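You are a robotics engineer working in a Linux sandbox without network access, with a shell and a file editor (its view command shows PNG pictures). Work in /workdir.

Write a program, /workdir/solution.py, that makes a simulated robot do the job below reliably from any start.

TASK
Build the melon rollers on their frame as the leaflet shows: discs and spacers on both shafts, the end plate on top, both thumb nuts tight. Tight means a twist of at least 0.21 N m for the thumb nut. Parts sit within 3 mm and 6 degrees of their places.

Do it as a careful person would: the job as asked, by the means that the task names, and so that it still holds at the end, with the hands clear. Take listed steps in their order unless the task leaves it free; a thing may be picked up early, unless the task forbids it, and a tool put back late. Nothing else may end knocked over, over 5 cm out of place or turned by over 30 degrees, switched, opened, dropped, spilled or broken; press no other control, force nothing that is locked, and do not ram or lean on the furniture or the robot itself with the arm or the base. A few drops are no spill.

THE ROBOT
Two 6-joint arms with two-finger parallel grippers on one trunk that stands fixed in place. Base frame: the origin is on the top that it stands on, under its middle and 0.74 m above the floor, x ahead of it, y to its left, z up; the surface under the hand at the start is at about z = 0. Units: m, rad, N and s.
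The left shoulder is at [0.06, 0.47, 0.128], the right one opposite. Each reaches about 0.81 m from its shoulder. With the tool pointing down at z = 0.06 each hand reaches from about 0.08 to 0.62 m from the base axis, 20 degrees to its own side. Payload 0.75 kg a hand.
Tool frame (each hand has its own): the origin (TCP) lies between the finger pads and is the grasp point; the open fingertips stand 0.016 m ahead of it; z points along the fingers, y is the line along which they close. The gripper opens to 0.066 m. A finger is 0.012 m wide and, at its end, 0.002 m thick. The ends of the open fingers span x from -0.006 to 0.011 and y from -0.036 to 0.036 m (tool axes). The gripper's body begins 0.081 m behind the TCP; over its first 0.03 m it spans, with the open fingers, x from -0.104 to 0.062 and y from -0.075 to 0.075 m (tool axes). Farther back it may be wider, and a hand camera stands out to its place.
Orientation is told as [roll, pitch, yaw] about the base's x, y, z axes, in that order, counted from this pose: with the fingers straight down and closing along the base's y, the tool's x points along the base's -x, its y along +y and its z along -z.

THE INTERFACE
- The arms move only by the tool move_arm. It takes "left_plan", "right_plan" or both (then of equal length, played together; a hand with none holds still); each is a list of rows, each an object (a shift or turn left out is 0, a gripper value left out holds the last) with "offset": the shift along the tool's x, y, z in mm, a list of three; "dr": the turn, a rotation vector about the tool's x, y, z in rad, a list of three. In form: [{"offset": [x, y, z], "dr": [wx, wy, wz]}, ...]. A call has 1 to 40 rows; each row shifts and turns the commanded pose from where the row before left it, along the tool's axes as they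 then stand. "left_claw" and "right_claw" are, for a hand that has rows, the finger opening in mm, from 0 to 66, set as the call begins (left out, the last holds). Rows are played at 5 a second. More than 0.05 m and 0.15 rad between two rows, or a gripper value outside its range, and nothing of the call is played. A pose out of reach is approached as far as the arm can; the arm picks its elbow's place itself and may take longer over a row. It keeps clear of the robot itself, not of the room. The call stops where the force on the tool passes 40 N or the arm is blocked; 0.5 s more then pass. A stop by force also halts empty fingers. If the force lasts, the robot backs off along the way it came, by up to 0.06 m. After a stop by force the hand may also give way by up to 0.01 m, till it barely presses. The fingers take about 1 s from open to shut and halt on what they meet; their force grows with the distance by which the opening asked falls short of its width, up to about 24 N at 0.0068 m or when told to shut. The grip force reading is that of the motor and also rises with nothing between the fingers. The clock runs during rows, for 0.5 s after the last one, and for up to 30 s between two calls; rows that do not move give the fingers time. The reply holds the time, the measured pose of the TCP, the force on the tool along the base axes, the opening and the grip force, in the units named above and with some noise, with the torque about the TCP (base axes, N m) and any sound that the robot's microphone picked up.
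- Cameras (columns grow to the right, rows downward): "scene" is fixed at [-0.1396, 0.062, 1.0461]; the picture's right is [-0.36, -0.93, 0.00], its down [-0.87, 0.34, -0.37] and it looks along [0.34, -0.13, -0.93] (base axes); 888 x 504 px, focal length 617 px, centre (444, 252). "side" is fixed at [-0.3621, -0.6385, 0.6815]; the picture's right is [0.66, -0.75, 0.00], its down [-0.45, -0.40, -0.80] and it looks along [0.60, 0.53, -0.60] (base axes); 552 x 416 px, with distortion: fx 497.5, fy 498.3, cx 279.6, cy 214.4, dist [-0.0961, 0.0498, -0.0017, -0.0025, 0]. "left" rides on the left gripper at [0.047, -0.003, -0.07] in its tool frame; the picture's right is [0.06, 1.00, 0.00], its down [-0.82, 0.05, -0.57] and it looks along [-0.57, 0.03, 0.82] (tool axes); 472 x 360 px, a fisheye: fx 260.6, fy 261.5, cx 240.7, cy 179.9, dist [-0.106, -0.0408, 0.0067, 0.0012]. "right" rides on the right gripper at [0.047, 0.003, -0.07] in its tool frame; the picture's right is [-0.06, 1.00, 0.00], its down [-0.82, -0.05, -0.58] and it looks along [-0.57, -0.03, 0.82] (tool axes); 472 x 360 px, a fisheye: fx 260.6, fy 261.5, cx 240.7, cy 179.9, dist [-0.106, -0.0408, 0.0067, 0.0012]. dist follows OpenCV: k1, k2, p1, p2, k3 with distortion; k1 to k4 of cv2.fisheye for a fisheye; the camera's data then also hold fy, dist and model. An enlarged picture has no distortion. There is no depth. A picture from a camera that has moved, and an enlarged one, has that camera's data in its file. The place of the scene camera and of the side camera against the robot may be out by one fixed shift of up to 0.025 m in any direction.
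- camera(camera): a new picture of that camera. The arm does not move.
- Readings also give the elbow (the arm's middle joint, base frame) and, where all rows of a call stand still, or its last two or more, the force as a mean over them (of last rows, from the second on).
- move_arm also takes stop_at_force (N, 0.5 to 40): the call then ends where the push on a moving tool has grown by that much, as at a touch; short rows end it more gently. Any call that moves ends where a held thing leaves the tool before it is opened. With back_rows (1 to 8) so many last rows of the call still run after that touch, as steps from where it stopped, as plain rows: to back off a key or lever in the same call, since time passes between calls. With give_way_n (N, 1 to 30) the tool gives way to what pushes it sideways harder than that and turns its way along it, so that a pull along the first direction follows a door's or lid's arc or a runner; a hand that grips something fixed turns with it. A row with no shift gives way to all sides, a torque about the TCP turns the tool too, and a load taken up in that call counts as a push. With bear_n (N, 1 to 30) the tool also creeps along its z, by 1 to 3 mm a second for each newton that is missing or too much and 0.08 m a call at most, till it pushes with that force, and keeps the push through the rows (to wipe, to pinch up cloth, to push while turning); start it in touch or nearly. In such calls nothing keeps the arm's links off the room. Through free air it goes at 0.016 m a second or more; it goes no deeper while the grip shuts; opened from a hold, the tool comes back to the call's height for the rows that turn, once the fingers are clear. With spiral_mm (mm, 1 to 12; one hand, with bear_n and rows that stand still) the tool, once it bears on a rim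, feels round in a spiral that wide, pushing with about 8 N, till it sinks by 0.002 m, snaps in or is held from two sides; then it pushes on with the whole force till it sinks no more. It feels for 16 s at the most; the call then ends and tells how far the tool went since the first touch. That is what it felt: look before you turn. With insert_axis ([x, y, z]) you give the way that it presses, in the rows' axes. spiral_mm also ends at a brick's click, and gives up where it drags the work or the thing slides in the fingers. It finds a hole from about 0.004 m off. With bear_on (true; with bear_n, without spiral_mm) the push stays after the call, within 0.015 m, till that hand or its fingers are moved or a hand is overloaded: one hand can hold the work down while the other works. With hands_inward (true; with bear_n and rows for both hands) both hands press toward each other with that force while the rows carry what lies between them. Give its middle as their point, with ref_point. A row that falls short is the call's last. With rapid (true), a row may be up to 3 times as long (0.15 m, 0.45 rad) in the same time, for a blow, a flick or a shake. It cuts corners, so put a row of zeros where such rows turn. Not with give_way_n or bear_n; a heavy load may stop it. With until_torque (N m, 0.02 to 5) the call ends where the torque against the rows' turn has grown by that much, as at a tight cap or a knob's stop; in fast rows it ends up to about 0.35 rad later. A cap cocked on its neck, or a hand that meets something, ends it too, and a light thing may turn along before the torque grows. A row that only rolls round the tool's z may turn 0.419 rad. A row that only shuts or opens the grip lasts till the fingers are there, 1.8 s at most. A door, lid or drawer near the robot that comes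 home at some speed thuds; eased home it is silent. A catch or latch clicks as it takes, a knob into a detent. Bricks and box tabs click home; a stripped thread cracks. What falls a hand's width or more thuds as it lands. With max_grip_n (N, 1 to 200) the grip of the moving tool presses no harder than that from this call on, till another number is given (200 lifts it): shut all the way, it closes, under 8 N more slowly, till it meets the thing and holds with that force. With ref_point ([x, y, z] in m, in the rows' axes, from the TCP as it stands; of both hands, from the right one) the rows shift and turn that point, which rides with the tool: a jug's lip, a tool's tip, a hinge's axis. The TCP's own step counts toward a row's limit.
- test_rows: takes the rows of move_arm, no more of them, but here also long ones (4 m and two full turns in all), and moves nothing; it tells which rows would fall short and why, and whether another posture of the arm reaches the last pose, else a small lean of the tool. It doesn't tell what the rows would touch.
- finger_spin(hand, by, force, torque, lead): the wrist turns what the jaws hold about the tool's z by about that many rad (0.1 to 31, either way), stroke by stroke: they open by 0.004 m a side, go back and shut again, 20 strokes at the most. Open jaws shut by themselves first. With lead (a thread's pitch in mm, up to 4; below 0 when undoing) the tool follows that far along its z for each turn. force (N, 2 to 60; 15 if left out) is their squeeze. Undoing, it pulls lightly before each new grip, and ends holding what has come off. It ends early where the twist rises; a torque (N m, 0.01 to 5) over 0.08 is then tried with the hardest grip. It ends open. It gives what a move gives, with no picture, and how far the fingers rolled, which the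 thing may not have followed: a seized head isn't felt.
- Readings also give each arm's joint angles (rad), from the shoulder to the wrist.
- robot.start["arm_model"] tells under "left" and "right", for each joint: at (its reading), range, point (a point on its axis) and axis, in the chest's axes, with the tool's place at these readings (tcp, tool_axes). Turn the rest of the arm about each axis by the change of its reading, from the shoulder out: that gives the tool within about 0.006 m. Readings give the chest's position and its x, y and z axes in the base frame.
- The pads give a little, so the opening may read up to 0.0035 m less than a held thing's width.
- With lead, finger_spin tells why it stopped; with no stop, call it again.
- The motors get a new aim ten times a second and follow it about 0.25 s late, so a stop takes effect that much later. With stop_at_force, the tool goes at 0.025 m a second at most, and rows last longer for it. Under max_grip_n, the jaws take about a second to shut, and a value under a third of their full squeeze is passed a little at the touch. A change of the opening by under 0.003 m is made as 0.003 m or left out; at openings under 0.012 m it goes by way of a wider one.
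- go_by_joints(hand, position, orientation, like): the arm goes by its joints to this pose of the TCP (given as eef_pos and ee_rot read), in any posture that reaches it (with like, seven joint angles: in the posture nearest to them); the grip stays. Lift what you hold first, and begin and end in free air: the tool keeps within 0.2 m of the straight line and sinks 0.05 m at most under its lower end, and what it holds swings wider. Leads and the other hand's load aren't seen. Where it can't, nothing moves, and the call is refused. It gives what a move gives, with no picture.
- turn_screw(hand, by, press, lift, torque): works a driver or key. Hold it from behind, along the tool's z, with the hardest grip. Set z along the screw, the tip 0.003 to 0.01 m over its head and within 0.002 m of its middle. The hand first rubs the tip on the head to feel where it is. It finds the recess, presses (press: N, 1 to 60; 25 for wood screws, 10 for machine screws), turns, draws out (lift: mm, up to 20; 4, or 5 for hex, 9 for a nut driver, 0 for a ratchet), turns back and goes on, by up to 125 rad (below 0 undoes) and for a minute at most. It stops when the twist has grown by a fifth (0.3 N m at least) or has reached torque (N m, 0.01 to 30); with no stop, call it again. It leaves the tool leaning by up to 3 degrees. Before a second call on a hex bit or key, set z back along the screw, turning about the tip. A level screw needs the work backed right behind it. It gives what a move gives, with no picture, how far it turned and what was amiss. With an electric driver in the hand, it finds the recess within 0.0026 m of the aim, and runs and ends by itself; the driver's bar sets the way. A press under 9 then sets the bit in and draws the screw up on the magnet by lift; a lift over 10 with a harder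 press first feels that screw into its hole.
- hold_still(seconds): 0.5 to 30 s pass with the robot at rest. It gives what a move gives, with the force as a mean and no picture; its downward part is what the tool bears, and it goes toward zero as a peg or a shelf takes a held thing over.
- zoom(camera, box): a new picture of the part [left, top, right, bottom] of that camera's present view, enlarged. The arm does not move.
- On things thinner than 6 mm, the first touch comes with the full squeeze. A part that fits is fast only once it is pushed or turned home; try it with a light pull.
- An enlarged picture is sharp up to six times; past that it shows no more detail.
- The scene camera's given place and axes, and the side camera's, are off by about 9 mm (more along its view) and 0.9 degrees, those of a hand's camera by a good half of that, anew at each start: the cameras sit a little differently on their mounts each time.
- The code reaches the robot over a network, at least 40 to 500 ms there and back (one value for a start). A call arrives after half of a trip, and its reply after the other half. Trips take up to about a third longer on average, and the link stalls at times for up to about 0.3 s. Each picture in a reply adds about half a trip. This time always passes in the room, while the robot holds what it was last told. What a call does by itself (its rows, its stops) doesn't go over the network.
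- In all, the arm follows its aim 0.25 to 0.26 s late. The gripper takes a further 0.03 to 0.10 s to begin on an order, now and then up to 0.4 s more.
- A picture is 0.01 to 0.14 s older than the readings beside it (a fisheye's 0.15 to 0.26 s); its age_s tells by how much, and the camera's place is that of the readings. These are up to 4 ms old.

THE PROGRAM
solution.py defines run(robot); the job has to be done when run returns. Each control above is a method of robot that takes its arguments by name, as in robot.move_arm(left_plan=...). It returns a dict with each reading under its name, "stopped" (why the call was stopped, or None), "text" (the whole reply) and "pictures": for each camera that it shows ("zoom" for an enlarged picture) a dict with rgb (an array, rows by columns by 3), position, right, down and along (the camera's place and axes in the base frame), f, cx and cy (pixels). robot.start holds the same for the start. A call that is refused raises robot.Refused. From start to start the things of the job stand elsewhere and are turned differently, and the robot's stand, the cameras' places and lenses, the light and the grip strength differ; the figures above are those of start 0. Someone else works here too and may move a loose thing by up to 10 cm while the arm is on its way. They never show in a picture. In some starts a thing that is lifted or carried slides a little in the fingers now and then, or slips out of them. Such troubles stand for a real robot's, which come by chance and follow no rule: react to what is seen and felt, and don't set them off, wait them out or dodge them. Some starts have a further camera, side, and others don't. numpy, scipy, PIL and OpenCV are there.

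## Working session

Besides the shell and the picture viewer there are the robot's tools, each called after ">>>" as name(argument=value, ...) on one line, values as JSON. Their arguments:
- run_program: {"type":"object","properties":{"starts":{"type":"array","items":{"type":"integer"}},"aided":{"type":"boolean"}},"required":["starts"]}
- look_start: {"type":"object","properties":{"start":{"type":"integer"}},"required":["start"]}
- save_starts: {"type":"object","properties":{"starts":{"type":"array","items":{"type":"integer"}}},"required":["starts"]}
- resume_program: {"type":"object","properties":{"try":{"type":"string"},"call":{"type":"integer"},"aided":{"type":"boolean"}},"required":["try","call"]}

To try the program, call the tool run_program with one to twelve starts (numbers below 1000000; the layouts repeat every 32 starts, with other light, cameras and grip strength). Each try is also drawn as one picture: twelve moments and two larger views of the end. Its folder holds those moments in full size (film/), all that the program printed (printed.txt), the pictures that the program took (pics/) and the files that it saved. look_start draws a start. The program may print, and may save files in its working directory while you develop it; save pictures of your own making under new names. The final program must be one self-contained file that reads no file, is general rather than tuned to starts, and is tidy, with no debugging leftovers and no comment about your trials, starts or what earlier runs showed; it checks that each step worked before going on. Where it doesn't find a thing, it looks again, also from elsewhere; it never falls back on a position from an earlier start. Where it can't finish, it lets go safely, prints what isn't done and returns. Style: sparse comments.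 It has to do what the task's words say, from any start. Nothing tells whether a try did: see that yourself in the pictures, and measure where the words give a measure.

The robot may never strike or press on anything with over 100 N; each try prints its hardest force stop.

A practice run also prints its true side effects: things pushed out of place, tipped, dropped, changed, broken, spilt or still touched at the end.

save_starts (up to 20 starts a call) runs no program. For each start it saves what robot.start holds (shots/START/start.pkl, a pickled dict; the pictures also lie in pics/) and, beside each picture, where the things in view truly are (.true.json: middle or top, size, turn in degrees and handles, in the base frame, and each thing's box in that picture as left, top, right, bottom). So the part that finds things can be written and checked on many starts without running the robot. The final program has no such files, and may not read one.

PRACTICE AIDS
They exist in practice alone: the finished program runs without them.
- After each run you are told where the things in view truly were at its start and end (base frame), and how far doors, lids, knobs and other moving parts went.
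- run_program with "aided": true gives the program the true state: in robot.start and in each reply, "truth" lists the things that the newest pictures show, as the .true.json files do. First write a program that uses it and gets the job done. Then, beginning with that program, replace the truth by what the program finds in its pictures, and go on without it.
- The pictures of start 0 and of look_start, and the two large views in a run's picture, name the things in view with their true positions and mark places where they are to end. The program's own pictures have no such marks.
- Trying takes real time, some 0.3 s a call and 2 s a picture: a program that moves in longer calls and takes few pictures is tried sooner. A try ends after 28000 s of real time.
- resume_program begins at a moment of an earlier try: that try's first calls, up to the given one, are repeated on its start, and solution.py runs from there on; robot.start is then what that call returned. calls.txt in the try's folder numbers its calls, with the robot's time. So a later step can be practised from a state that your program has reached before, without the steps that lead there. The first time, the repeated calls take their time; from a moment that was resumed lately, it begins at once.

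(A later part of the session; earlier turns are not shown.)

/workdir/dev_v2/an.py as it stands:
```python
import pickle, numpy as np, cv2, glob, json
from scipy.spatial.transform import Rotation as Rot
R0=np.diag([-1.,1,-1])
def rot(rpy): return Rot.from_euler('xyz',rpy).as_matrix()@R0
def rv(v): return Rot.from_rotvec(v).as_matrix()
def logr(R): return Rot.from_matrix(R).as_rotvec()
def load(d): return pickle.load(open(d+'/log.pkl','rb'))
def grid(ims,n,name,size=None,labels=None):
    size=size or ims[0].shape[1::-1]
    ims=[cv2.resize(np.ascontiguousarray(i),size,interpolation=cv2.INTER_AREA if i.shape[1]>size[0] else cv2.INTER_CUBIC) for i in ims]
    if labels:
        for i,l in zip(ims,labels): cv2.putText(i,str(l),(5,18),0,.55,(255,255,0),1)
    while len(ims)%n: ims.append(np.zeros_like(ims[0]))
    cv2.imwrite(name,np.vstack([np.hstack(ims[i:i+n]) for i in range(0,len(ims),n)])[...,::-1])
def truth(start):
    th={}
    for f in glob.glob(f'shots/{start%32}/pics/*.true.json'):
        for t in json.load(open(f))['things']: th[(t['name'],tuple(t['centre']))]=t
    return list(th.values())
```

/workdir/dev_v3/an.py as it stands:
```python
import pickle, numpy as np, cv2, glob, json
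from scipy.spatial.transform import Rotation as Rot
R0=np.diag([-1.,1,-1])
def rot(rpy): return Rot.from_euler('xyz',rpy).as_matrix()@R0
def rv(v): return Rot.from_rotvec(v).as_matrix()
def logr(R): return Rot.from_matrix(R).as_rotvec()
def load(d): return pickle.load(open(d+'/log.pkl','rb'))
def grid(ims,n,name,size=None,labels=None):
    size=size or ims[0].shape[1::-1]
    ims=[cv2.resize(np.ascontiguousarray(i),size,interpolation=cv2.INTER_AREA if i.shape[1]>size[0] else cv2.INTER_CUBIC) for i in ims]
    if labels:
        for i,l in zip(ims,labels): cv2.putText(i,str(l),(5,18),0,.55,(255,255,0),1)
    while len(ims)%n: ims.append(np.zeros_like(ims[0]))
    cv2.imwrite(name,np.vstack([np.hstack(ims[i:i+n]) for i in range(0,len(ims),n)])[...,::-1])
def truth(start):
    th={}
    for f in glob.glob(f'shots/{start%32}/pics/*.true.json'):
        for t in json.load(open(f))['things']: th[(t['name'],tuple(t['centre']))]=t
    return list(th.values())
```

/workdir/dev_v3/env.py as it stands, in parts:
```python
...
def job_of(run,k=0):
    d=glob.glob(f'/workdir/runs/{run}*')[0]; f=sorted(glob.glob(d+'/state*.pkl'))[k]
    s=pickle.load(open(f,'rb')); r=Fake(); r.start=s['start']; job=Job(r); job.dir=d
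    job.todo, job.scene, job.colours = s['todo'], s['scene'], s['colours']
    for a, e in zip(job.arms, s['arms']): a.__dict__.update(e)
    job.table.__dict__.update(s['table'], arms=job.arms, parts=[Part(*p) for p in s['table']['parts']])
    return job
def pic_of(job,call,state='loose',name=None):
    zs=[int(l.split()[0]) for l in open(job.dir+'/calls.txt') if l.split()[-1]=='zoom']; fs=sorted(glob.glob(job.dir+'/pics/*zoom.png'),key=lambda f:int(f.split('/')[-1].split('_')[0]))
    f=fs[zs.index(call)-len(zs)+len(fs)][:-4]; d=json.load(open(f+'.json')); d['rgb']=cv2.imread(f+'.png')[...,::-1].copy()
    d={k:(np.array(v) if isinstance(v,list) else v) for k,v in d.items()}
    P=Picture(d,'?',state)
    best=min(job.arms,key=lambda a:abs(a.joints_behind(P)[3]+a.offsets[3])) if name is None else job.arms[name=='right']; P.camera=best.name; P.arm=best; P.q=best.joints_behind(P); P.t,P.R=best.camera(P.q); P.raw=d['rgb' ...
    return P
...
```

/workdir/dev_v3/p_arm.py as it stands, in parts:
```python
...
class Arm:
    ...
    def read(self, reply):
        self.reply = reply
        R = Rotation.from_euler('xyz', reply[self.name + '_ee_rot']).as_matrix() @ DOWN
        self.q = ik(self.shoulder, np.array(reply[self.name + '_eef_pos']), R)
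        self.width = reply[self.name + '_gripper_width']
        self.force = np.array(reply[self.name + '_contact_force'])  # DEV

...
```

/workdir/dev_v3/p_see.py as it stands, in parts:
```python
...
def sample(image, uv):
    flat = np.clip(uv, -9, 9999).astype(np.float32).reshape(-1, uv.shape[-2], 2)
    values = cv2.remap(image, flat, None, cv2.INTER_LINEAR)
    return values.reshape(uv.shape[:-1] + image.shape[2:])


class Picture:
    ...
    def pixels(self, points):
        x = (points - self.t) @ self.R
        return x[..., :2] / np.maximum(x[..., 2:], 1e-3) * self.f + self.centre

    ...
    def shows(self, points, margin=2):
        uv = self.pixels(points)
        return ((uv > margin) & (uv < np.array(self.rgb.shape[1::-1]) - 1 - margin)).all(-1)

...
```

View /workdir/runs/033_start12/film.png

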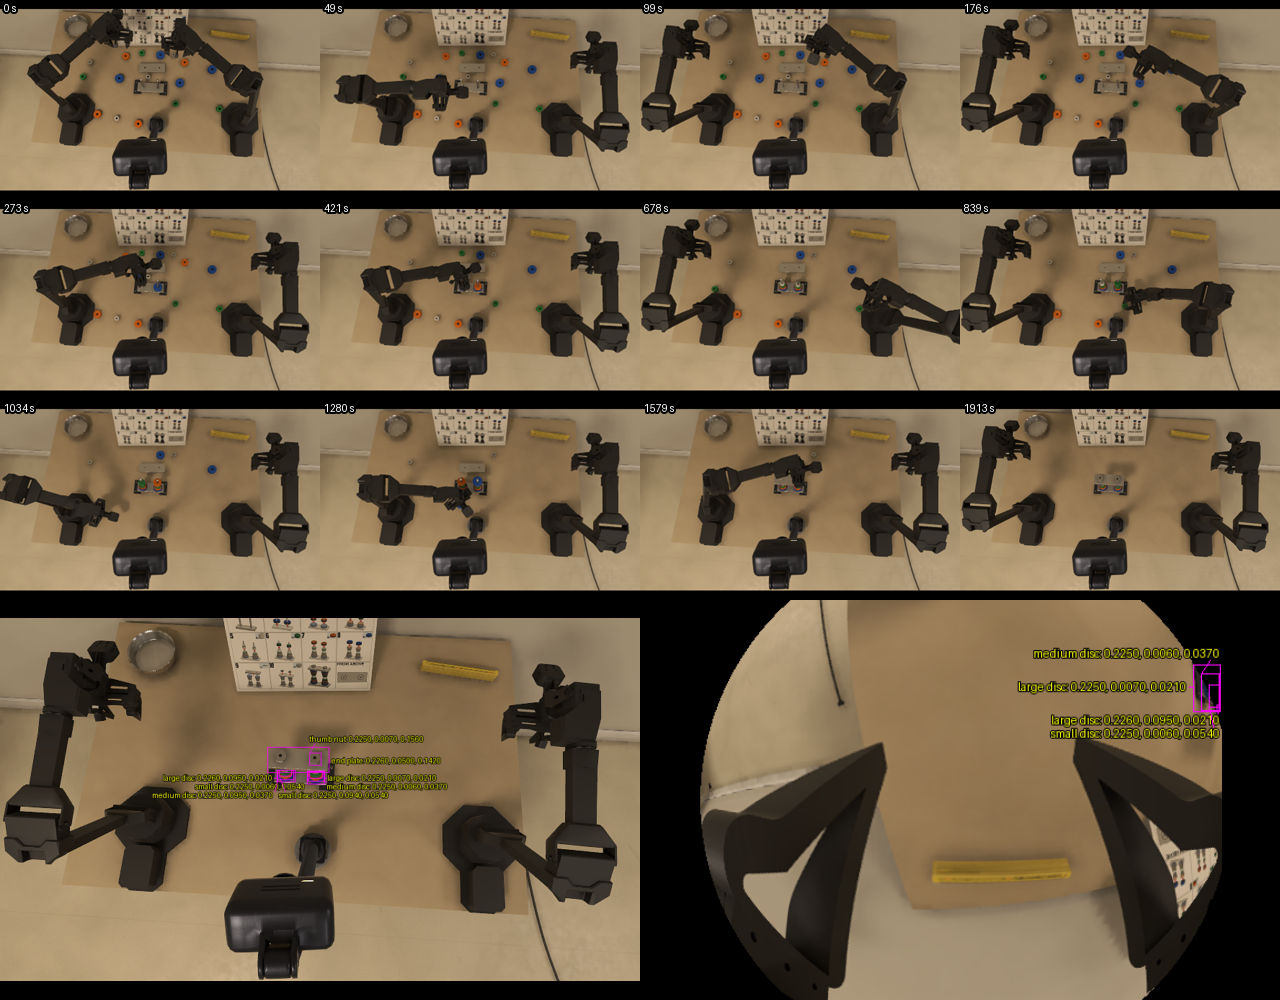

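```bash
cd /workdir; cat > tmp/t32.py <<'EOF'
exec(open('/workdir/dev/env.py').read())
ims=[];lab=[]
for run in ['033_start%d'%s for s in (7,9,10,11,12,14,15,16)]+['026_start%d'%s for s in (8,27,33,37)]:
    job=job_of(run,0)
    zs=[int(l.split()[0]) for l in open(job.dir+'/calls.txt') if l.split()[-1]=='zoom']
    c0=job.table.centre
    # leaflet plane: rises from a foot line behind the frame
    u,v=np.meshgrid(np.linspace(.25,-.25,400),np.linspace(.33,-.03,300))
    pts=np.stack([c0[0]+.29+v*.62,c0[1]*0+u,v*.78],-1)
    best=None
    for c in zs[:4]:
        P=pic_of(job,c,name='left'); P.t,P.R=job.scene
        m=P.shows(pts); im=sample(P.raw.astype(np.float32),P.pixels(pts))*m[...,None]
        best=im if best is None else np.where(best.sum(2,keepdims=True)>0,best,im)
    ims.append(np.clip(best*220/np.percentile(best,98),0,255).astype(np.uint8)); lab.append(run[4:])
grid(ims,4,'tmp/a.png',(400,300),lab)
EOF
python tmp/t32.py
```

```text
(no output)
```

View /workdir/tmp/a.png

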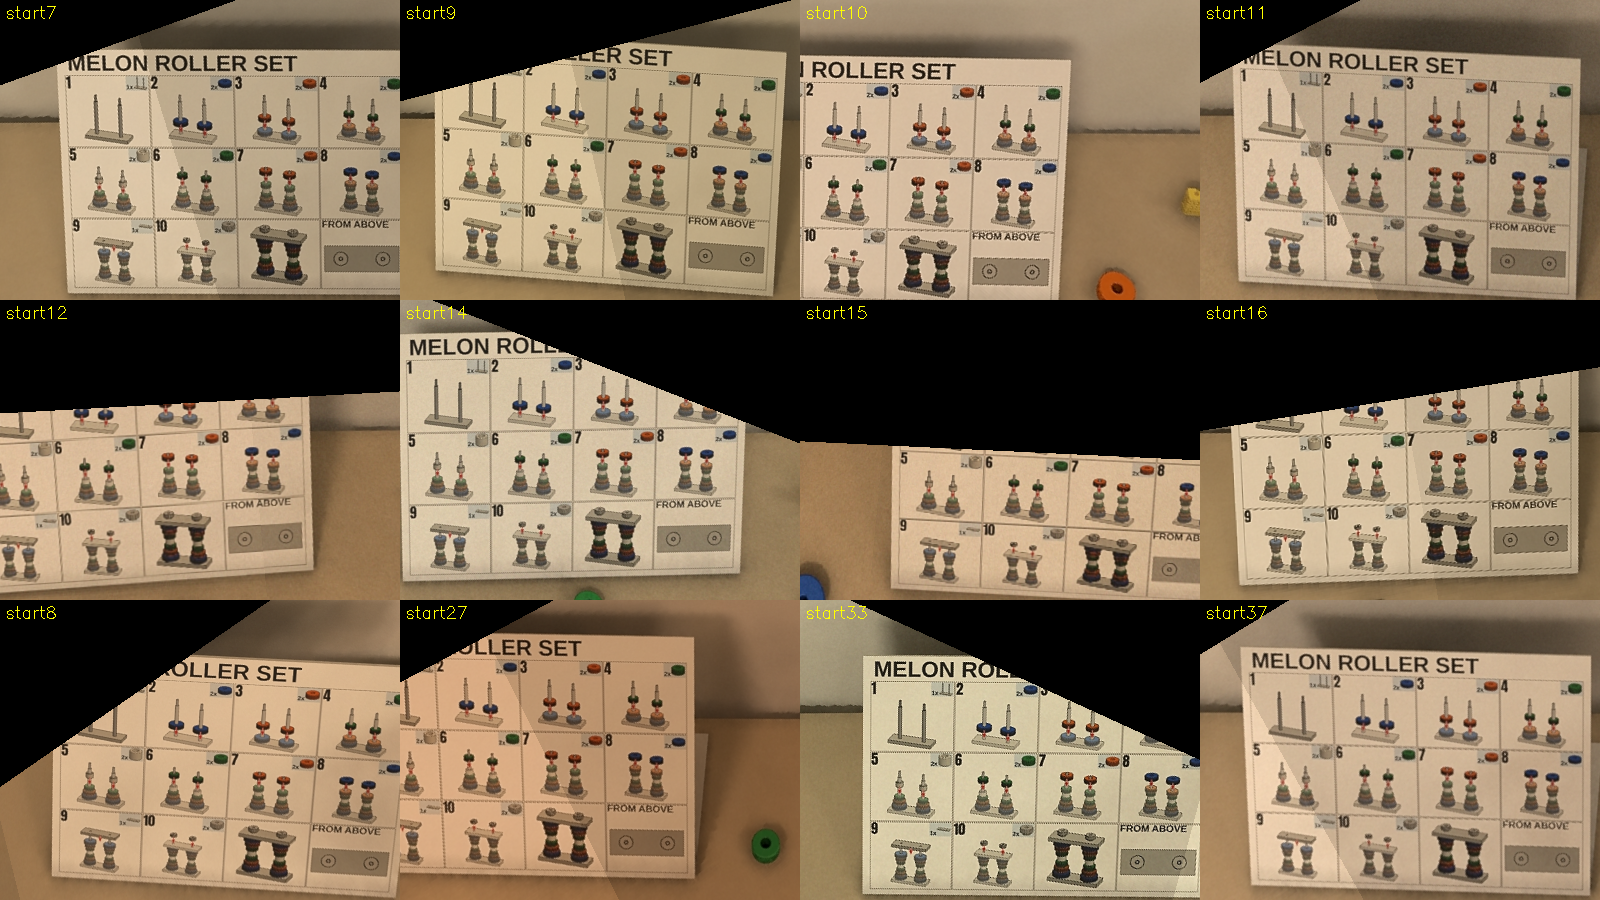

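>>> run_program(starts=[17,18,20,21,23,24,25,26,28,29,30,31])

```text
start 17: the program ran to its end; ended at 1391 s after 891 calls; force stops 0; side effects: none; picture: runs/034_start17/film.png
truly, at the start (base frame, m): large disc middle [0.165, -0.176, 0.009], turned -107.0 degrees; large disc middle [0.124, 0.152, 0.009], turned 149.0 degrees; medium disc middle [0.445, -0.398, 0.009], turned -69.0 degrees; medium disc middle [0.277, 0.035, 0.009], turned 173.0 degrees; small disc middle [0.146, -0.017, 0.009], turned -57.0 degrees; small disc middle [0.207, -0.52, 0.009], turned -23.0 degrees; spacer sleeve middle [0.459, -0.04, 0.01], turned 3.0 degrees; spacer sleeve middle [0.4, 0.108, 0.01], turned 142.0 degrees; small disc middle [0.406, -0.01, 0.009], turned -161.0 degrees; small disc middle [0.232, -0.293, 0.009], turned 95.0 degrees; medium disc middle [0.228, 0.236, 0.009], turned 51.0 degrees; medium disc middle [0.299, -0.245, 0.009], turned -49.0 degrees; large disc middle [0.494, 0.129, 0.009], turned -79.0 degrees; large disc middle [0.064, -0.311, 0.009], turned -60.0 degrees; end plate middle [0.44, -0.169, 0.006], turned 125.0 degrees; thumb nut middle [0.413, 0.262, 0.009], turned 116.0 degrees
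truly, at the end (base frame, m): large disc middle [0.274, -0.145, 0.021], turned -124.0 degrees; large disc middle [0.274, -0.145, 0.125], turned 131.0 degrees; medium disc middle [0.274, -0.145, 0.037], turned -25.0 degrees; medium disc middle [0.275, -0.145, 0.108], turned 145.0 degrees; small disc middle [0.275, -0.057, 0.054], turned -75.0 degrees; small disc middle [0.274, -0.145, 0.054], turned 47.0 degrees; spacer sleeve middle [0.275, -0.144, 0.073], turned -26.0 degrees; spacer sleeve middle [0.275, -0.057, 0.073], turned 95.0 degrees; small disc middle [0.275, -0.057, 0.091], turned -149.0 degrees; small disc middle [0.274, -0.145, 0.091], turned 106.0 degrees; medium disc middle [0.275, -0.057, 0.108], turned 13.0 degrees; medium disc middle [0.275, -0.057, 0.037], turned -36.0 degrees; large disc middle [0.275, -0.057, 0.125], turned -129.0 degrees; large disc middle [0.275, -0.057, 0.021], turned -90.0 degrees; end plate middle [0.275, -0.1, 0.142], turned 90.0 degrees; thumb nut middle [0.275, -0.057, 0.156], turned 105.0 degrees
time 1391.1 left 0

start 18: the program ran to its end; ended at 1389 s after 850 calls; force stops 0; side effects: none; picture: runs/034_start18/film.png
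truly, at the start (base frame, m): large disc middle [0.174, -0.291, 0.009], turned -170.0 degrees; large disc middle [0.262, 0.139, 0.009], turned -100.0 degrees; medium disc middle [0.46, -0.141, 0.009], turned 129.0 degrees; medium disc middle [0.158, 0.066, 0.009], turned -67.0 degrees; small disc middle [0.36, 0.264, 0.009], turned -115.0 degrees; small disc middle [0.202, -0.087, 0.009], turned -30.0 degrees; spacer sleeve middle [0.187, 0.209, 0.01], turned 5.0 degrees; spacer sleeve middle [0.223, 0.295, 0.01], turned 143.0 degrees; small disc middle [0.416, -0.346, 0.009], turned 83.0 degrees; small disc middle [0.196, -0.153, 0.009], turned -105.0 degrees; medium disc middle [0.374, -0.112, 0.009], turned -89.0 degrees; medium disc middle [0.315, -0.259, 0.009], turned 94.0 degrees; large disc middle [0.392, 0.185, 0.009], turned 31.0 degrees; large disc middle [0.299, -0.458, 0.009], turned -7.0 degrees; end plate middle [0.416, 0.041, 0.006], turned 0.0 degrees; thumb nut middle [0.17, -0.006, 0.009], turned -124.0 degrees
truly, at the end (base frame, m): large disc middle [0.275, -0.045, 0.125], turned -169.0 degrees; large disc middle [0.276, 0.043, 0.125], turned -109.0 degrees; medium disc middle [0.276, 0.043, 0.108], turned -152.0 degrees; medium disc middle [0.276, 0.043, 0.037], turned -55.0 degrees; small disc middle [0.275, 0.043, 0.054], turned -146.0 degrees; small disc middle [0.276, 0.043, 0.091], turned 70.0 degrees; spacer sleeve middle [0.275, -0.044, 0.073], turned -78.0 degrees; spacer sleeve middle [0.275, 0.043, 0.073], turned 124.0 degrees; small disc middle [0.274, -0.044, 0.054], turned 124.0 degrees; small disc middle [0.274, -0.045, 0.091], turned -115.0 degrees; medium disc middle [0.274, -0.045, 0.108], turned -79.0 degrees; medium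 disc middle [0.274, -0.044, 0.037], turned 100.0 degrees; large disc middle [0.275, 0.043, 0.021], turned 14.0 degrees; large disc middle [0.275, -0.044, 0.021], turned 48.0 degrees; end plate middle [0.275, -0.001, 0.142], turned 89.0 degrees; thumb nut middle [0.275, 0.043, 0.156], turned 39.0 degrees
time 1389.0 left 0 noticed spacer [201.  138.8  20. ] 1.544051116814386|SETBACK 451.9 the part is no longer there|SETBACK 1003.1 the part has slid in the fingers

start 20: the program ran to its end; ended at 1579 s after 892 calls; force stops 0; side effects: none; picture: runs/034_start20/film.png
truly, at the start (base frame, m): large disc middle [0.378, -0.272, 0.009], turned -58.0 degrees; large disc middle [0.393, 0.39, 0.009], turned -142.0 degrees; medium disc middle [0.485, -0.019, 0.009], turned 169.0 degrees; medium disc middle [0.488, 0.047, 0.009], turned -175.0 degrees; small disc middle [0.185, 0.059, 0.009], turned 124.0 degrees; small disc middle [0.452, -0.442, 0.009], turned 52.0 degrees; spacer sleeve middle [0.263, 0.215, 0.01], turned -51.0 degrees; spacer sleeve middle [0.201, 0.274, 0.01], turned 71.0 degrees; small disc middle [0.31, -0.422, 0.009], turned 167.0 degrees; small disc middle [0.362, -0.348, 0.009], turned -158.0 degrees; medium disc middle [0.459, 0.207, 0.009], turned 142.0 degrees; medium disc middle [0.474, -0.244, 0.009], turned -90.0 degrees; large disc middle [0.18, 0.346, 0.009], turned 120.0 degrees; large disc middle [0.264, -0.186, 0.009], turned 167.0 degrees; end plate middle [0.384, 0.006, 0.006], turned -104.0 degrees; thumb nut middle [0.455, 0.282, 0.009], turned -166.0 degrees
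truly, at the end (base frame, m): large disc middle [0.275, -0.045, 0.021], turned -19.0 degrees; large disc middle [0.275, 0.043, 0.021], turned 165.0 degrees; medium disc middle [0.274, -0.045, 0.108], turned -170.0 degrees; medium disc middle [0.275, 0.044, 0.108], turned 165.0 degrees; small disc middle [0.276, 0.044, 0.054], turned 127.0 degrees; small disc middle [0.275, 0.043, 0.091], turned 122.0 degrees; spacer sleeve middle [0.275, -0.044, 0.073], turned -113.0 degrees; spacer sleeve middle [0.275, 0.044, 0.073], turned 62.0 degrees; small disc middle [0.274, -0.045, 0.054], turned -139.0 degrees; small disc middle [0.274, -0.045, 0.091], turned -117.0 degrees; medium disc middle [0.276, 0.043, 0.037], turned 106.0 degrees; medium disc middle [0.275, -0.045, 0.037], turned -59.0 degrees; large disc middle [0.275, 0.044, 0.125], turned 103.0 degrees; large disc middle [0.274, -0.045, 0.125], turned 177.0 degrees; end plate middle [0.275, 0.0, 0.142], turned 89.0 degrees; thumb nut middle [0.275, 0.043, 0.156], turned -126.0 degrees
time 1579.0 left 0 noticed spacer [304.3 279.1  20. ] 1.6381551862433426|SETBACK 527.6 the part is no longer there

start 21: the program ran to its end; ended at 1840 s after 1080 calls; force stops 0; side effects: none; picture: runs/034_start21/film.png
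truly, at the start (base frame, m): large disc middle [0.201, -0.035, 0.009], turned 170.0 degrees; large disc middle [0.53, 0.388, 0.009], turned -167.0 degrees; medium disc middle [0.164, -0.135, 0.009], turned 179.0 degrees; medium disc middle [0.175, 0.131, 0.009], turned -148.0 degrees; small disc middle [0.449, 0.087, 0.009], turned 100.0 degrees; small disc middle [0.459, 0.01, 0.009], turned 89.0 degrees; spacer sleeve middle [0.397, 0.279, 0.01], turned 141.0 degrees; spacer sleeve middle [0.257, 0.187, 0.01], turned 171.0 degrees; small disc middle [0.446, -0.096, 0.009], turned -123.0 degrees; small disc middle [0.502, -0.197, 0.009], turned 69.0 degrees; medium disc middle [0.278, 0.383, 0.009], turned -68.0 degrees; medium disc middle [0.342, -0.194, 0.009], turned 31.0 degrees; large disc middle [0.451, 0.207, 0.009], turned -114.0 degrees; large disc middle [0.198, -0.311, 0.009], turned 75.0 degrees; end plate middle [0.365, 0.031, 0.006], turned 79.0 degrees; thumb nut middle [0.186, 0.435, 0.009], turned 124.0 degrees
truly, at the end (base frame, m): large disc middle [0.275, 0.095, 0.125], turned -170.0 degrees; large disc middle [0.276, 0.095, 0.021], turned 138.0 degrees; medium disc middle [0.274, 0.006, 0.037], turned 95.0 degrees; medium disc middle [0.275, 0.094, 0.037], turned -135.0 degrees; small disc middle [0.275, 0.094, 0.054], turned 75.0 degrees; small disc middle [0.274, 0.006, 0.091], turned 138.0 degrees; spacer sleeve middle [0.275, 0.006, 0.073], turned 47.0 degrees; spacer sleeve middle [0.276, 0.094, 0.073], turned 173.0 degrees; small disc middle [0.275, 0.094, 0.091], turned -65.0 degrees; small disc middle [0.275, 0.006, 0.054], turned 33.0 degrees; medium disc middle [0.275, 0.095, 0.108], turned -107.0 degrees; medium disc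 middle [0.275, 0.006, 0.108], turned -20.0 degrees; large disc middle [0.274, 0.006, 0.125], turned -93.0 degrees; large disc middle [0.274, 0.006, 0.021], turned 161.0 degrees; end plate middle [0.276, 0.05, 0.142], turned 89.0 degrees; thumb nut middle [0.275, 0.094, 0.156], turned 172.0 degrees
time 1840.0 left 0 SETBACK 1631.4 the hand would fall short

start 23: the program ran to its end; ended at 1388 s after 867 calls; force stops 0; side effects: none; picture: runs/034_start23/film.png
truly, at the start (base frame, m): large disc middle [0.172, -0.094, 0.009], turned 156.0 degrees; large disc middle [0.338, 0.345, 0.009], turned 100.0 degrees; medium disc middle [0.06, -0.212, 0.009], turned 25.0 degrees; medium disc middle [0.171, 0.22, 0.009], turned 130.0 degrees; small disc middle [0.137, 0.078, 0.009], turned -14.0 degrees; small disc middle [0.25, -0.21, 0.009], turned 15.0 degrees; spacer sleeve middle [0.36, 0.452, 0.01], turned -110.0 degrees; spacer sleeve middle [0.199, 0.334, 0.01], turned 133.0 degrees; small disc middle [0.347, -0.218, 0.009], turned 77.0 degrees; small disc middle [0.397, -0.104, 0.009], turned -180.0 degrees; medium disc middle [0.392, 0.242, 0.009], turned -111.0 degrees; medium disc middle [0.421, 0.154, 0.009], turned 137.0 degrees; large disc middle [0.033, 0.095, 0.009], turned -121.0 degrees; large disc middle [0.277, -0.416, 0.009], turned -26.0 degrees; end plate middle [0.348, 0.002, 0.006], turned 2.0 degrees; thumb nut middle [0.416, 0.366, 0.009], turned -112.0 degrees
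truly, at the end (base frame, m): large disc middle [0.225, 0.005, 0.125], turned 165.0 degrees; large disc middle [0.225, 0.094, 0.021], turned 59.0 degrees; medium disc middle [0.224, 0.005, 0.037], turned 42.0 degrees; medium disc middle [0.225, 0.093, 0.108], turned 127.0 degrees; small disc middle [0.225, 0.093, 0.054], turned 7.0 degrees; small disc middle [0.225, 0.005, 0.091], turned -6.0 degrees; spacer sleeve middle [0.225, 0.005, 0.073], turned -176.0 degrees; spacer sleeve middle [0.225, 0.093, 0.073], turned 110.0 degrees; small disc middle [0.225, 0.005, 0.054], turned 150.0 degrees; small disc middle [0.225, 0.093, 0.091], turned -103.0 degrees; medium disc middle [0.225, 0.006, 0.108], turned -150.0 degrees; medium disc middle [0.226, 0.094, 0.037], turned 105.0 degrees; large disc middle [0.225, 0.093, 0.125], turned -101.0 degrees; large disc middle [0.225, 0.006, 0.021], turned -18.0 degrees; end plate middle [0.225, 0.05, 0.142], turned 89.0 degrees; thumb nut middle [0.225, 0.093, 0.156], turned -75.0 degrees
time 1388.1 left 0

start 24: the program ran to its end; ended at 1387 s after 850 calls; force stops 0; side effects: none; picture: runs/034_start24/film.png
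truly, at the start (base frame, m): large disc middle [0.046, -0.123, 0.009], turned -66.0 degrees; large disc middle [0.022, 0.18, 0.009], turned -41.0 degrees; medium disc middle [0.443, -0.269, 0.009], turned 146.0 degrees; medium disc middle [0.345, 0.448, 0.009], turned 41.0 degrees; small disc middle [0.126, 0.087, 0.009], turned 76.0 degrees; small disc middle [0.112, -0.006, 0.009], turned -67.0 degrees; spacer sleeve middle [0.32, 0.067, 0.01], turned -13.0 degrees; spacer sleeve middle [0.46, 0.142, 0.01], turned 136.0 degrees; small disc middle [0.338, -0.078, 0.009], turned 86.0 degrees; small disc middle [0.291, -0.295, 0.009], turned 150.0 degrees; medium disc middle [0.15, 0.343, 0.009], turned -15.0 degrees; medium disc middle [0.239, -0.145, 0.009], turned -122.0 degrees; large disc middle [0.387, 0.266, 0.009], turned 80.0 degrees; large disc middle [0.102, -0.275, 0.009], turned -168.0 degrees; end plate middle [0.425, -0.006, 0.006], turned 71.0 degrees; thumb nut middle [0.217, 0.13, 0.009], turned 164.0 degrees
truly, at the end (base frame, m): large disc middle [0.225, -0.044, 0.125], turned -90.0 degrees; large disc middle [0.226, 0.044, 0.021], turned -22.0 degrees; medium disc middle [0.225, -0.043, 0.108], turned -180.0 degrees; medium disc middle [0.226, 0.045, 0.037], turned -27.0 degrees; small disc middle [0.226, 0.045, 0.054], turned 86.0 degrees; small disc middle [0.226, 0.044, 0.091], turned -52.0 degrees; spacer sleeve middle [0.224, -0.043, 0.073], turned -106.0 degrees; spacer sleeve middle [0.226, 0.045, 0.073], turned 100.0 degrees; small disc middle [0.225, -0.043, 0.054], turned 104.0 degrees; small disc middle [0.225, -0.043, 0.091], turned 179.0 degrees; medium disc middle [0.226, 0.044, 0.108], turned -27.0 degrees; medium disc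 middle [0.225, -0.043, 0.037], turned -121.0 degrees; large disc middle [0.226, 0.045, 0.125], turned 36.0 degrees; large disc middle [0.225, -0.044, 0.021], turned 176.0 degrees; end plate middle [0.225, 0.001, 0.142], turned 90.0 degrees; thumb nut middle [0.226, 0.045, 0.156], turned 124.0 degrees
time 1386.6 left 0 SETBACK 513.9 the hand would fall short

start 25: the program ran to its end; ended at 1414 s after 800 calls; force stops 0; side effects: none; picture: runs/034_start25/film.png
truly, at the start (base frame, m): large disc middle [0.237, -0.271, 0.009], turned 7.0 degrees; large disc middle [0.29, 0.207, 0.009], turned 162.0 degrees; medium disc middle [0.1, -0.234, 0.009], turned 73.0 degrees; medium disc middle [0.201, 0.442, 0.009], turned -103.0 degrees; small disc middle [0.216, 0.221, 0.009], turned -175.0 degrees; small disc middle [0.492, -0.383, 0.009], turned 94.0 degrees; spacer sleeve middle [0.29, 0.37, 0.01], turned 33.0 degrees; spacer sleeve middle [0.384, 0.199, 0.01], turned 155.0 degrees; small disc middle [0.237, 0.125, 0.009], turned 144.0 degrees; small disc middle [0.319, -0.397, 0.009], turned -88.0 degrees; medium disc middle [0.471, 0.023, 0.009], turned 20.0 degrees; medium disc middle [0.259, -0.174, 0.009], turned -49.0 degrees; large disc middle [0.035, 0.153, 0.009], turned -119.0 degrees; large disc middle [0.133, -0.081, 0.009], turned -13.0 degrees; end plate middle [0.433, -0.115, 0.006], turned -45.0 degrees; thumb nut middle [0.126, 0.128, 0.009], turned -76.0 degrees
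truly, at the end (base frame, m): large disc middle [0.274, -0.045, 0.021], turned 14.0 degrees; large disc middle [0.276, 0.044, 0.021], turned 152.0 degrees; medium disc middle [0.274, -0.045, 0.108], turned 51.0 degrees; medium disc middle [0.276, 0.043, 0.037], turned -156.0 degrees; small disc middle [0.275, 0.043, 0.054], turned -173.0 degrees; small disc middle [0.274, -0.045, 0.091], turned 144.0 degrees; spacer sleeve middle [0.276, 0.044, 0.073], turned -17.0 degrees; spacer sleeve middle [0.274, -0.044, 0.073], turned 108.0 degrees; small disc middle [0.276, 0.043, 0.091], turned 144.0 degrees; small disc middle [0.274, -0.044, 0.054], turned -35.0 degrees; medium disc middle [0.275, 0.043, 0.108], turned 15.0 degrees; medium disc middle [0.275, -0.045, 0.037], turned -35.0 degrees; large disc middle [0.275, 0.044, 0.125], turned -90.0 degrees; large disc middle [0.274, -0.045, 0.125], turned -34.0 degrees; end plate middle [0.275, 0.0, 0.142], turned 89.0 degrees; thumb nut middle [0.275, 0.043, 0.156], turned 4.0 degrees
time 1413.6 left 0 SETBACK 328.9 the hand would fall short

start 26: the program ran to its end; ended at 1625 s after 863 calls; force stops 0; side effects: none; picture: runs/034_start26/film.png
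truly, at the start (base frame, m): large disc middle [0.235, -0.296, 0.009], turned 61.0 degrees; large disc middle [0.448, 0.227, 0.009], turned -10.0 degrees; medium disc middle [0.367, -0.31, 0.009], turned -43.0 degrees; medium disc middle [0.227, 0.413, 0.009], turned -94.0 degrees; small disc middle [0.483, 0.153, 0.009], turned 144.0 degrees; small disc middle [0.426, -0.396, 0.009], turned 13.0 degrees; spacer sleeve middle [0.048, 0.114, 0.01], turned 82.0 degrees; spacer sleeve middle [0.234, 0.176, 0.01], turned 20.0 degrees; small disc middle [0.15, -0.166, 0.009], turned -139.0 degrees; small disc middle [0.446, -0.309, 0.009], turned 40.0 degrees; medium disc middle [0.308, 0.39, 0.009], turned -177.0 degrees; medium disc middle [0.496, 0.046, 0.009], turned 70.0 degrees; large disc middle [0.416, 0.068, 0.009], turned 177.0 degrees; large disc middle [0.08, -0.065, 0.009], turned -78.0 degrees; end plate middle [0.386, -0.061, 0.006], turned 98.0 degrees; thumb nut middle [0.286, 0.245, 0.009], turned 133.0 degrees
truly, at the end (base frame, m): large disc middle [0.275, -0.043, 0.021], turned 84.0 degrees; large disc middle [0.276, 0.045, 0.021], turned -44.0 degrees; medium disc middle [0.275, -0.044, 0.037], turned -7.0 degrees; medium disc middle [0.276, 0.044, 0.037], turned -146.0 degrees; small disc middle [0.276, 0.044, 0.054], turned 115.0 degrees; small disc middle [0.274, -0.044, 0.091], turned 78.0 degrees; spacer sleeve middle [0.276, 0.045, 0.073], turned 114.0 degrees; spacer sleeve middle [0.274, -0.043, 0.073], turned -10.0 degrees; small disc middle [0.274, -0.044, 0.054], turned -149.0 degrees; small disc middle [0.276, 0.044, 0.091], turned 110.0 degrees; medium disc middle [0.275, 0.045, 0.108], turned 125.0 degrees; medium disc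 middle [0.275, -0.043, 0.108], turned 16.0 degrees; large disc middle [0.276, 0.044, 0.125], turned 165.0 degrees; large disc middle [0.274, -0.044, 0.125], turned -98.0 degrees; end plate middle [0.275, 0.001, 0.142], turned -91.0 degrees; thumb nut middle [0.275, 0.044, 0.156], turned -176.0 degrees
time 1624.8 left 0 noticed small disc [ 408.6 -446.3   17. ] 1.831665346216559|SETBACK 422.6 the part is no longer there

start 28: the program ran to its end; ended at 1507 s after 847 calls; force stops 0; side effects: none; picture: runs/034_start28/film.png
truly, at the start (base frame, m): large disc middle [0.011, -0.108, 0.009], turned -174.0 degrees; large disc middle [0.153, 0.098, 0.009], turned 168.0 degrees; medium disc middle [0.328, -0.166, 0.009], turned 104.0 degrees; medium disc middle [0.31, 0.428, 0.009], turned -41.0 degrees; small disc middle [0.087, 0.211, 0.009], turned -111.0 degrees; small disc middle [0.094, -0.039, 0.009], turned -114.0 degrees; spacer sleeve middle [0.175, 0.182, 0.01], turned -149.0 degrees; spacer sleeve middle [0.35, 0.15, 0.01], turned -129.0 degrees; small disc middle [0.37, -0.324, 0.009], turned 97.0 degrees; small disc middle [0.177, -0.383, 0.009], turned -63.0 degrees; medium disc middle [0.271, 0.108, 0.009], turned -60.0 degrees; medium disc middle [0.427, -0.153, 0.009], turned 117.0 degrees; large disc middle [0.297, 0.302, 0.009], turned -87.0 degrees; large disc middle [0.012, -0.314, 0.009], turned 130.0 degrees; end plate middle [0.378, -0.03, 0.006], turned -167.0 degrees; thumb nut middle [0.4, 0.299, 0.009], turned -20.0 degrees
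truly, at the end (base frame, m): large disc middle [0.225, -0.095, 0.125], turned 145.0 degrees; large disc middle [0.225, -0.007, 0.021], turned -135.0 degrees; medium disc middle [0.225, -0.094, 0.037], turned 114.0 degrees; medium disc middle [0.225, -0.006, 0.037], turned -142.0 degrees; small disc middle [0.225, -0.006, 0.054], turned -63.0 degrees; small disc middle [0.225, -0.006, 0.091], turned -103.0 degrees; spacer sleeve middle [0.225, -0.094, 0.073], turned -177.0 degrees; spacer sleeve middle [0.226, -0.007, 0.073], turned 160.0 degrees; small disc middle [0.225, -0.094, 0.091], turned 142.0 degrees; small disc middle [0.225, -0.094, 0.054], turned -36.0 degrees; medium disc middle [0.226, -0.006, 0.108], turned -111.0 degrees; medium disc middle [0.225, -0.094, 0.108], turned 145.0 degrees; large disc middle [0.225, -0.006, 0.125], turned -76.0 degrees; large disc middle [0.225, -0.094, 0.021], turned 84.0 degrees; end plate middle [0.225, -0.05, 0.142], turned -91.0 degrees; thumb nut middle [0.225, -0.006, 0.156], turned 9.0 degrees
time 1507.0 left 0 noticed spacer [365.7 198.3  20. ] 1.8454785052873242|SETBACK 524.4 the part is no longer there

start 29: the program ran to its end; ended at 1594 s after 952 calls; force stops 0; side effects: none; picture: runs/034_start29/film.png
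truly, at the start (base frame, m): large disc middle [0.282, -0.089, 0.009], turned 54.0 degrees; large disc middle [0.388, 0.248, 0.009], turned -26.0 degrees; medium disc middle [0.379, -0.101, 0.009], turned 99.0 degrees; medium disc middle [0.044, 0.154, 0.009], turned -56.0 degrees; small disc middle [0.515, 0.287, 0.009], turned -85.0 degrees; small disc middle [0.502, 0.03, 0.009], turned 26.0 degrees; spacer sleeve middle [0.211, 0.139, 0.01], turned -171.0 degrees; spacer sleeve middle [0.499, 0.361, 0.01], turned 63.0 degrees; small disc middle [0.602, -0.158, 0.009], turned 83.0 degrees; small disc middle [0.168, 0.072, 0.009], turned 10.0 degrees; medium disc middle [0.202, 0.42, 0.009], turned -19.0 degrees; medium disc middle [0.3, -0.338, 0.009], turned 139.0 degrees; large disc middle [0.285, 0.443, 0.009], turned -48.0 degrees; large disc middle [0.088, -0.157, 0.009], turned -55.0 degrees; end plate middle [0.403, 0.094, 0.006], turned -79.0 degrees; thumb nut middle [0.129, 0.142, 0.009], turned 133.0 degrees
truly, at the end (base frame, m): large disc middle [0.275, 0.057, 0.125], turned 89.0 degrees; large disc middle [0.275, 0.145, 0.021], turned -45.0 degrees; medium disc middle [0.275, 0.057, 0.108], turned 148.0 degrees; medium disc middle [0.275, 0.145, 0.037], turned -15.0 degrees; small disc middle [0.275, 0.145, 0.054], turned -115.0 degrees; small disc middle [0.276, 0.144, 0.091], turned 46.0 degrees; spacer sleeve middle [0.276, 0.144, 0.073], turned 167.0 degrees; spacer sleeve middle [0.275, 0.057, 0.073], turned 14.0 degrees; small disc middle [0.275, 0.057, 0.091], turned 143.0 degrees; small disc middle [0.275, 0.057, 0.054], turned 19.0 degrees; medium disc middle [0.274, 0.057, 0.037], turned -58.0 degrees; medium disc middle [0.275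, 0.145, 0.108], turned -152.0 degrees; large disc middle [0.275, 0.056, 0.021], turned -112.0 degrees; large disc middle [0.275, 0.145, 0.125], turned -45.0 degrees; end plate middle [0.275, 0.101, 0.142], turned -90.0 degrees; thumb nut middle [0.275, 0.057, 0.156], turned -149.0 degrees
time 1594.0 left 0 SETBACK 1125.9 the part has slid in the fingers

start 30: the program ran to its end; ended at 1416 s after 859 calls; force stops 0; side effects: none; picture: runs/034_start30/film.png
truly, at the start (base frame, m): large disc middle [0.497, -0.179, 0.009], turned -152.0 degrees; large disc middle [0.39, 0.255, 0.009], turned -146.0 degrees; medium disc middle [0.04, -0.115, 0.009], turned 10.0 degrees; medium disc middle [0.087, 0.318, 0.009], turned 130.0 degrees; small disc middle [0.209, 0.091, 0.009], turned 98.0 degrees; small disc middle [0.112, -0.094, 0.009], turned -154.0 degrees; spacer sleeve middle [0.387, 0.165, 0.01], turned 56.0 degrees; spacer sleeve middle [0.323, 0.153, 0.01], turned -51.0 degrees; small disc middle [0.226, -0.383, 0.009], turned 121.0 degrees; small disc middle [0.337, -0.203, 0.009], turned -8.0 degrees; medium disc middle [0.058, 0.105, 0.009], turned 4.0 degrees; medium disc middle [0.404, -0.111, 0.009], turned 137.0 degrees; large disc middle [0.482, 0.224, 0.009], turned -142.0 degrees; large disc middle [0.361, -0.42, 0.009], turned -44.0 degrees; end plate middle [0.445, -0.001, 0.006], turned -177.0 degrees; thumb nut middle [0.468, 0.123, 0.009], turned 78.0 degrees
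truly, at the end (base frame, m): large disc middle [0.274, -0.044, 0.125], turned -125.0 degrees; large disc middle [0.275, 0.043, 0.125], turned -176.0 degrees; medium disc middle [0.274, -0.045, 0.108], turned -22.0 degrees; medium disc middle [0.276, 0.044, 0.037], turned 148.0 degrees; small disc middle [0.276, 0.044, 0.054], turned 100.0 degrees; small disc middle [0.275, 0.044, 0.091], turned -136.0 degrees; spacer sleeve middle [0.276, 0.044, 0.073], turned 34.0 degrees; spacer sleeve middle [0.275, -0.044, 0.073], turned -103.0 degrees; small disc middle [0.274, -0.044, 0.054], turned 174.0 degrees; small disc middle [0.274, -0.044, 0.091], turned 19.0 degrees; medium disc middle [0.276, 0.044, 0.108], turned 40.0 degrees; medium disc middle [0.275, -0.044, 0.037], turned 149.0 degrees; large disc middle [0.275, 0.044, 0.021], turned -169.0 degrees; large disc middle [0.275, -0.045, 0.021], turned 19.0 degrees; end plate middle [0.275, 0.0, 0.142], turned 89.0 degrees; thumb nut middle [0.275, 0.044, 0.156], turned 106.0 degrees
time 1415.8 left 0

start 31: the program ran to its end; ended at 1394 s after 861 calls; force stops 0; side effects: none; picture: runs/034_start31/film.png
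truly, at the start (base frame, m): large disc middle [0.236, -0.39, 0.009], turned 156.0 degrees; large disc middle [0.23, 0.193, 0.009], turned 33.0 degrees; medium disc middle [0.334, -0.169, 0.009], turned -8.0 degrees; medium disc middle [0.379, 0.335, 0.009], turned 159.0 degrees; small disc middle [0.456, 0.107, 0.009], turned -63.0 degrees; small disc middle [0.396, -0.279, 0.009], turned -142.0 degrees; spacer sleeve middle [0.17, 0.366, 0.01], turned 121.0 degrees; spacer sleeve middle [0.399, 0.256, 0.01], turned 89.0 degrees; small disc middle [0.195, -0.204, 0.009], turned -144.0 degrees; small disc middle [0.457, -0.133, 0.009], turned -106.0 degrees; medium disc middle [0.141, 0.01, 0.009], turned 159.0 degrees; medium disc middle [0.32, -0.422, 0.009], turned -112.0 degrees; large disc middle [0.329, 0.151, 0.009], turned 16.0 degrees; large disc middle [0.216, -0.296, 0.009], turned 34.0 degrees; end plate middle [0.328, -0.026, 0.006], turned 112.0 degrees; thumb nut middle [0.341, 0.248, 0.009], turned 45.0 degrees
truly, at the end (base frame, m): large disc middle [0.225, -0.094, 0.125], turned -162.0 degrees; large disc middle [0.226, -0.006, 0.125], turned -17.0 degrees; medium disc middle [0.225, -0.093, 0.037], turned 12.0 degrees; medium disc middle [0.225, -0.006, 0.037], turned 135.0 degrees; small disc middle [0.225, -0.005, 0.091], turned -58.0 degrees; small disc middle [0.224, -0.094, 0.054], turned -101.0 degrees; spacer sleeve middle [0.226, -0.005, 0.073], turned 132.0 degrees; spacer sleeve middle [0.224, -0.094, 0.073], turned 22.0 degrees; small disc middle [0.225, -0.006, 0.054], turned -155.0 degrees; small disc middle [0.225, -0.094, 0.091], turned -76.0 degrees; medium disc middle [0.226, -0.006, 0.108], turned 170.0 degrees; medium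 disc middle [0.224, -0.094, 0.108], turned -53.0 degrees; large disc middle [0.226, -0.006, 0.021], turned 36.0 degrees; large disc middle [0.225, -0.093, 0.021], turned 55.0 degrees; end plate middle [0.225, -0.05, 0.142], turned 89.0 degrees; thumb nut middle [0.225, -0.006, 0.156], turned 73.0 degrees
time 1394.3 left 0 noticed small disc [ 125.  -167.4   17. ] 1.8063782668851314|SETBACK 424.8 the part is no longer there
```

```bash
cd /workdir; python tmp/st.py 034 | cut -c1-150; cat > tmp/nut.py <<'EOF'
import sys,glob,re
for d in sorted(sum([glob.glob(f'runs/{a}_*') for a in sys.argv[1:]],[])):
    out=[];tot=0;slow=[];seat=[];low=[]
    for l in list(open(d+'/log.txt')):
        w=l.split()
        if w[1]=='turn':
            if w[2]=='0.15': tot+=float(w[3])
            else: slow.append(w[3]+('*' if w[-1]=='True' else '!'+w[2]))
        if w[1]=='seated' and w[2]=='thumb':
            seat.append(re.findall(r'-?\d+\.?\d*',l[l.index('['):])[2])
            if tot: out.append(f'{tot:.1f} {slow} z{seat}'.replace("'",'')); tot=0;slow=[];seat=[]
    print(d[5:],' | '.join(out))
EOF
python tmp/nut.py 034; grep -h "held end" runs/03[34]*/log.txt | cut -c1-80 | sort -k12 | awk '$NF<0.6'; grep -l sound runs/03[34]*/log.txt
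```

```text
034_start17 grip 32.5 2 2 2 2 2 2 2 2 2 2 2 2 2 2 1 2 2 []
034_start18 grip 32.8 2 2 3 2 2 2 2 2 2 2 2 2 2 2 3 2 2 ['274:he part is no longer there', '633:the part has slid in the fingers']
034_start20 grip 27.5 2 2 2 2 2 2 2 2 2 3 2 2 2 3 1 2 2 ['292:he part is no longer there']
034_start21 grip 33.2 2 4 2 8 2 2 3 2 2 2 5 2 4 16 1 2 2 ['967:the hand would fall short']
034_start23 grip 32.6 2 8 2 2 3 2 2 2 2 6 8 2 2 5 1 2 2 []
034_start24 grip 23.5 2 2 2 2 2 2 2 3 2 5 2 2 2 2 1 2 2 ['307:he hand would fall short']
034_start25 grip 32.7 2 2 2 2 2 2 2 4 2 2 2 2 2 3 1 2 2 ['179:he hand would fall short']
034_start26 grip 32.8 2 2 2 2 2 2 2 5 3 2 3 2 2 2 2 2 2 ['217:he part is no longer there']
034_start28 grip 32.7 2 2 2 2 2 2 2 2 2 2 2 5 2 2 1 2 2 ['288:he part is no longer there']
034_start29 grip 32.9 6 2 3 3 2 2 2 2 2 2 2 2 2 2 1 2 2 ['682:the part has slid in the fingers']
034_start30 grip 33.4 2 2 2 2 2 3 2 2 2 3 2 2 2 2 1 2 2 []
034_start31 grip 33.1 2 2 2 3 2 4 2 2 2 2 2 2 2 6 1 2 2 ['256:he part is no longer there']
close  nut 29 med 0.78 ['0.64 034/20:708', '0.64 034/20:796', '0.64 034/21:997', '0.66 034/21:974']
close acer 38 med 0.9 ['0.07 034/28:285', '0.09 034/18:271', '0.1 034/20:289', '0.64 034/25:303']
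close disc 173 med 0.89 ['0.08 034/26:214', '0.08 034/31:253', '0.72 034/20:468', '0.74 034/28:418']
close late 21 med 0.92 ['0.77 034/31:645', '0.81 034/20:654', '0.84 034/30:621', '0.85 034/30:647']
down 180 med -1.0 ['-4.2 034/21:499', '-3.2 034/18:670', '-3.1 034/18:557', '-3.0 034/25:427']
frame 12 med 0.74 ['0.67 034/21:80', '0.7 034/31:80', '0.71 034/29:80', '0.72 034/25:80']
held  nut 24 med 0.65 ['0.49 034/28:769', '0.5 034/21:1006', '0.53 034/21:872', '0.54 034/20:807']
held acer 24 med 0.81 ['0.61 034/28:361', '0.65 034/21:392', '0.65 034/21:431', '0.73 034/20:357']
held disc 146 med 0.86 ['0.63 034/25:388', '0.64 034/21:768', '0.67 034/25:227', '0.7 034/28:499']
held late 13 med 0.82 ['0.39 034/18:633', '0.67 034/26:667', '0.68 034/18:660', '0.8 034/20:689']
seated  nut 48 med 0.65 ['0.51 034/25:713', '0.52 034/20:891', '0.53 034/28:846', '0.55 034/20:829']
seated acer 24 med 0.79 ['0.76 034/30:339', '0.77 034/21:449', '0.77 034/24:374', '0.78 034/17:318']
seated disc 144 med 0.87 ['0.67 034/25:402', '0.75 034/23:398', '0.78 034/21:321', '0.78 034/25:241']
seated late 12 med 0.7 ['0.63 034/20:701', '0.63 034/29:750', '0.66 034/21:835', '0.66 034/25:618']
stub 195 med 0.91 ['0.61 034/20:672', '0.64 034/25:590', '0.65 034/20:673', '0.67 034/21:805']
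stubP 24 med 0.76 ['0.5 034/20:808', '0.53 034/28:770', '0.62 034/21:1007', '0.64 034/25:729']
034_start17 36.6 [0.109*, 0.101*] z[3.7, -2.8] | 36.6 [0.155*, 0.126*] z[4.1, -2.9]
034_start18 36.7 [0.144*, 0.046*] z[3.6, -3.3] | 36.6 [0.191*, 0.138*] z[3.6, -3.5]
034_start20 36.8 [0.088*, 0.085*] z[3.7, -2.9] | 36.6 [0.483*, 0.451*] z[4.9, -2.9]
034_start21 36.7 [0.077*, 0.052*] z[4.1, -3.6] | 36.5 [0.455*, 0.042*] z[4.2, -3.2]
034_start23 36.8 [0.147*, 0.14*] z[5., -1.2] | 36.7 [0.033*, 0.525*] z[3.1, -4.2]
034_start24 36.7 [0.604*, 0.508*] z[2.9, -3.9] | 36.8 [0.685*, 0.138*] z[3.4, -3.7]
034_start25 36.5 [0.435*, 0.453*] z[2.6, -3.6] | 36.6 [0.286*, 0.301*] z[3.2, -4.3]
034_start26 36.6 [0.349*, 0.386*] z[3.5, -3.3] | 36.5 [0.232*, 0.248*] z[4.5, -2.5]
034_start28 36.6 [0.341*, 0.368*] z[4.2, -2.2] | 36.7 [0.517*, 0.04*] z[2.9, -4.5]
034_start29 36.6 [0.295*, 0.296*] z[4., -3.2] | 36.6 [0.242*, 0.282*] z[3.7, -3.8]
034_start30 36.6 [0.428*, 0.061*] z[3.3, -3.2] | 36.7 [0.555*, 0.039*] z[4., -3.3]
034_start31 36.6 [0.462*, 0.034*] z[3.2, -3.4] | 36.7 [0.508*, 0.037*] z[3.9, -2.9]
633 held end plate [-4.7 -1.4 -7.3] [0.1 1.4 0.4] 0.39
754 held end plate [ 0.  -2.  -9.2] [ 0.  -2.4 -1.2] 0.32
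```

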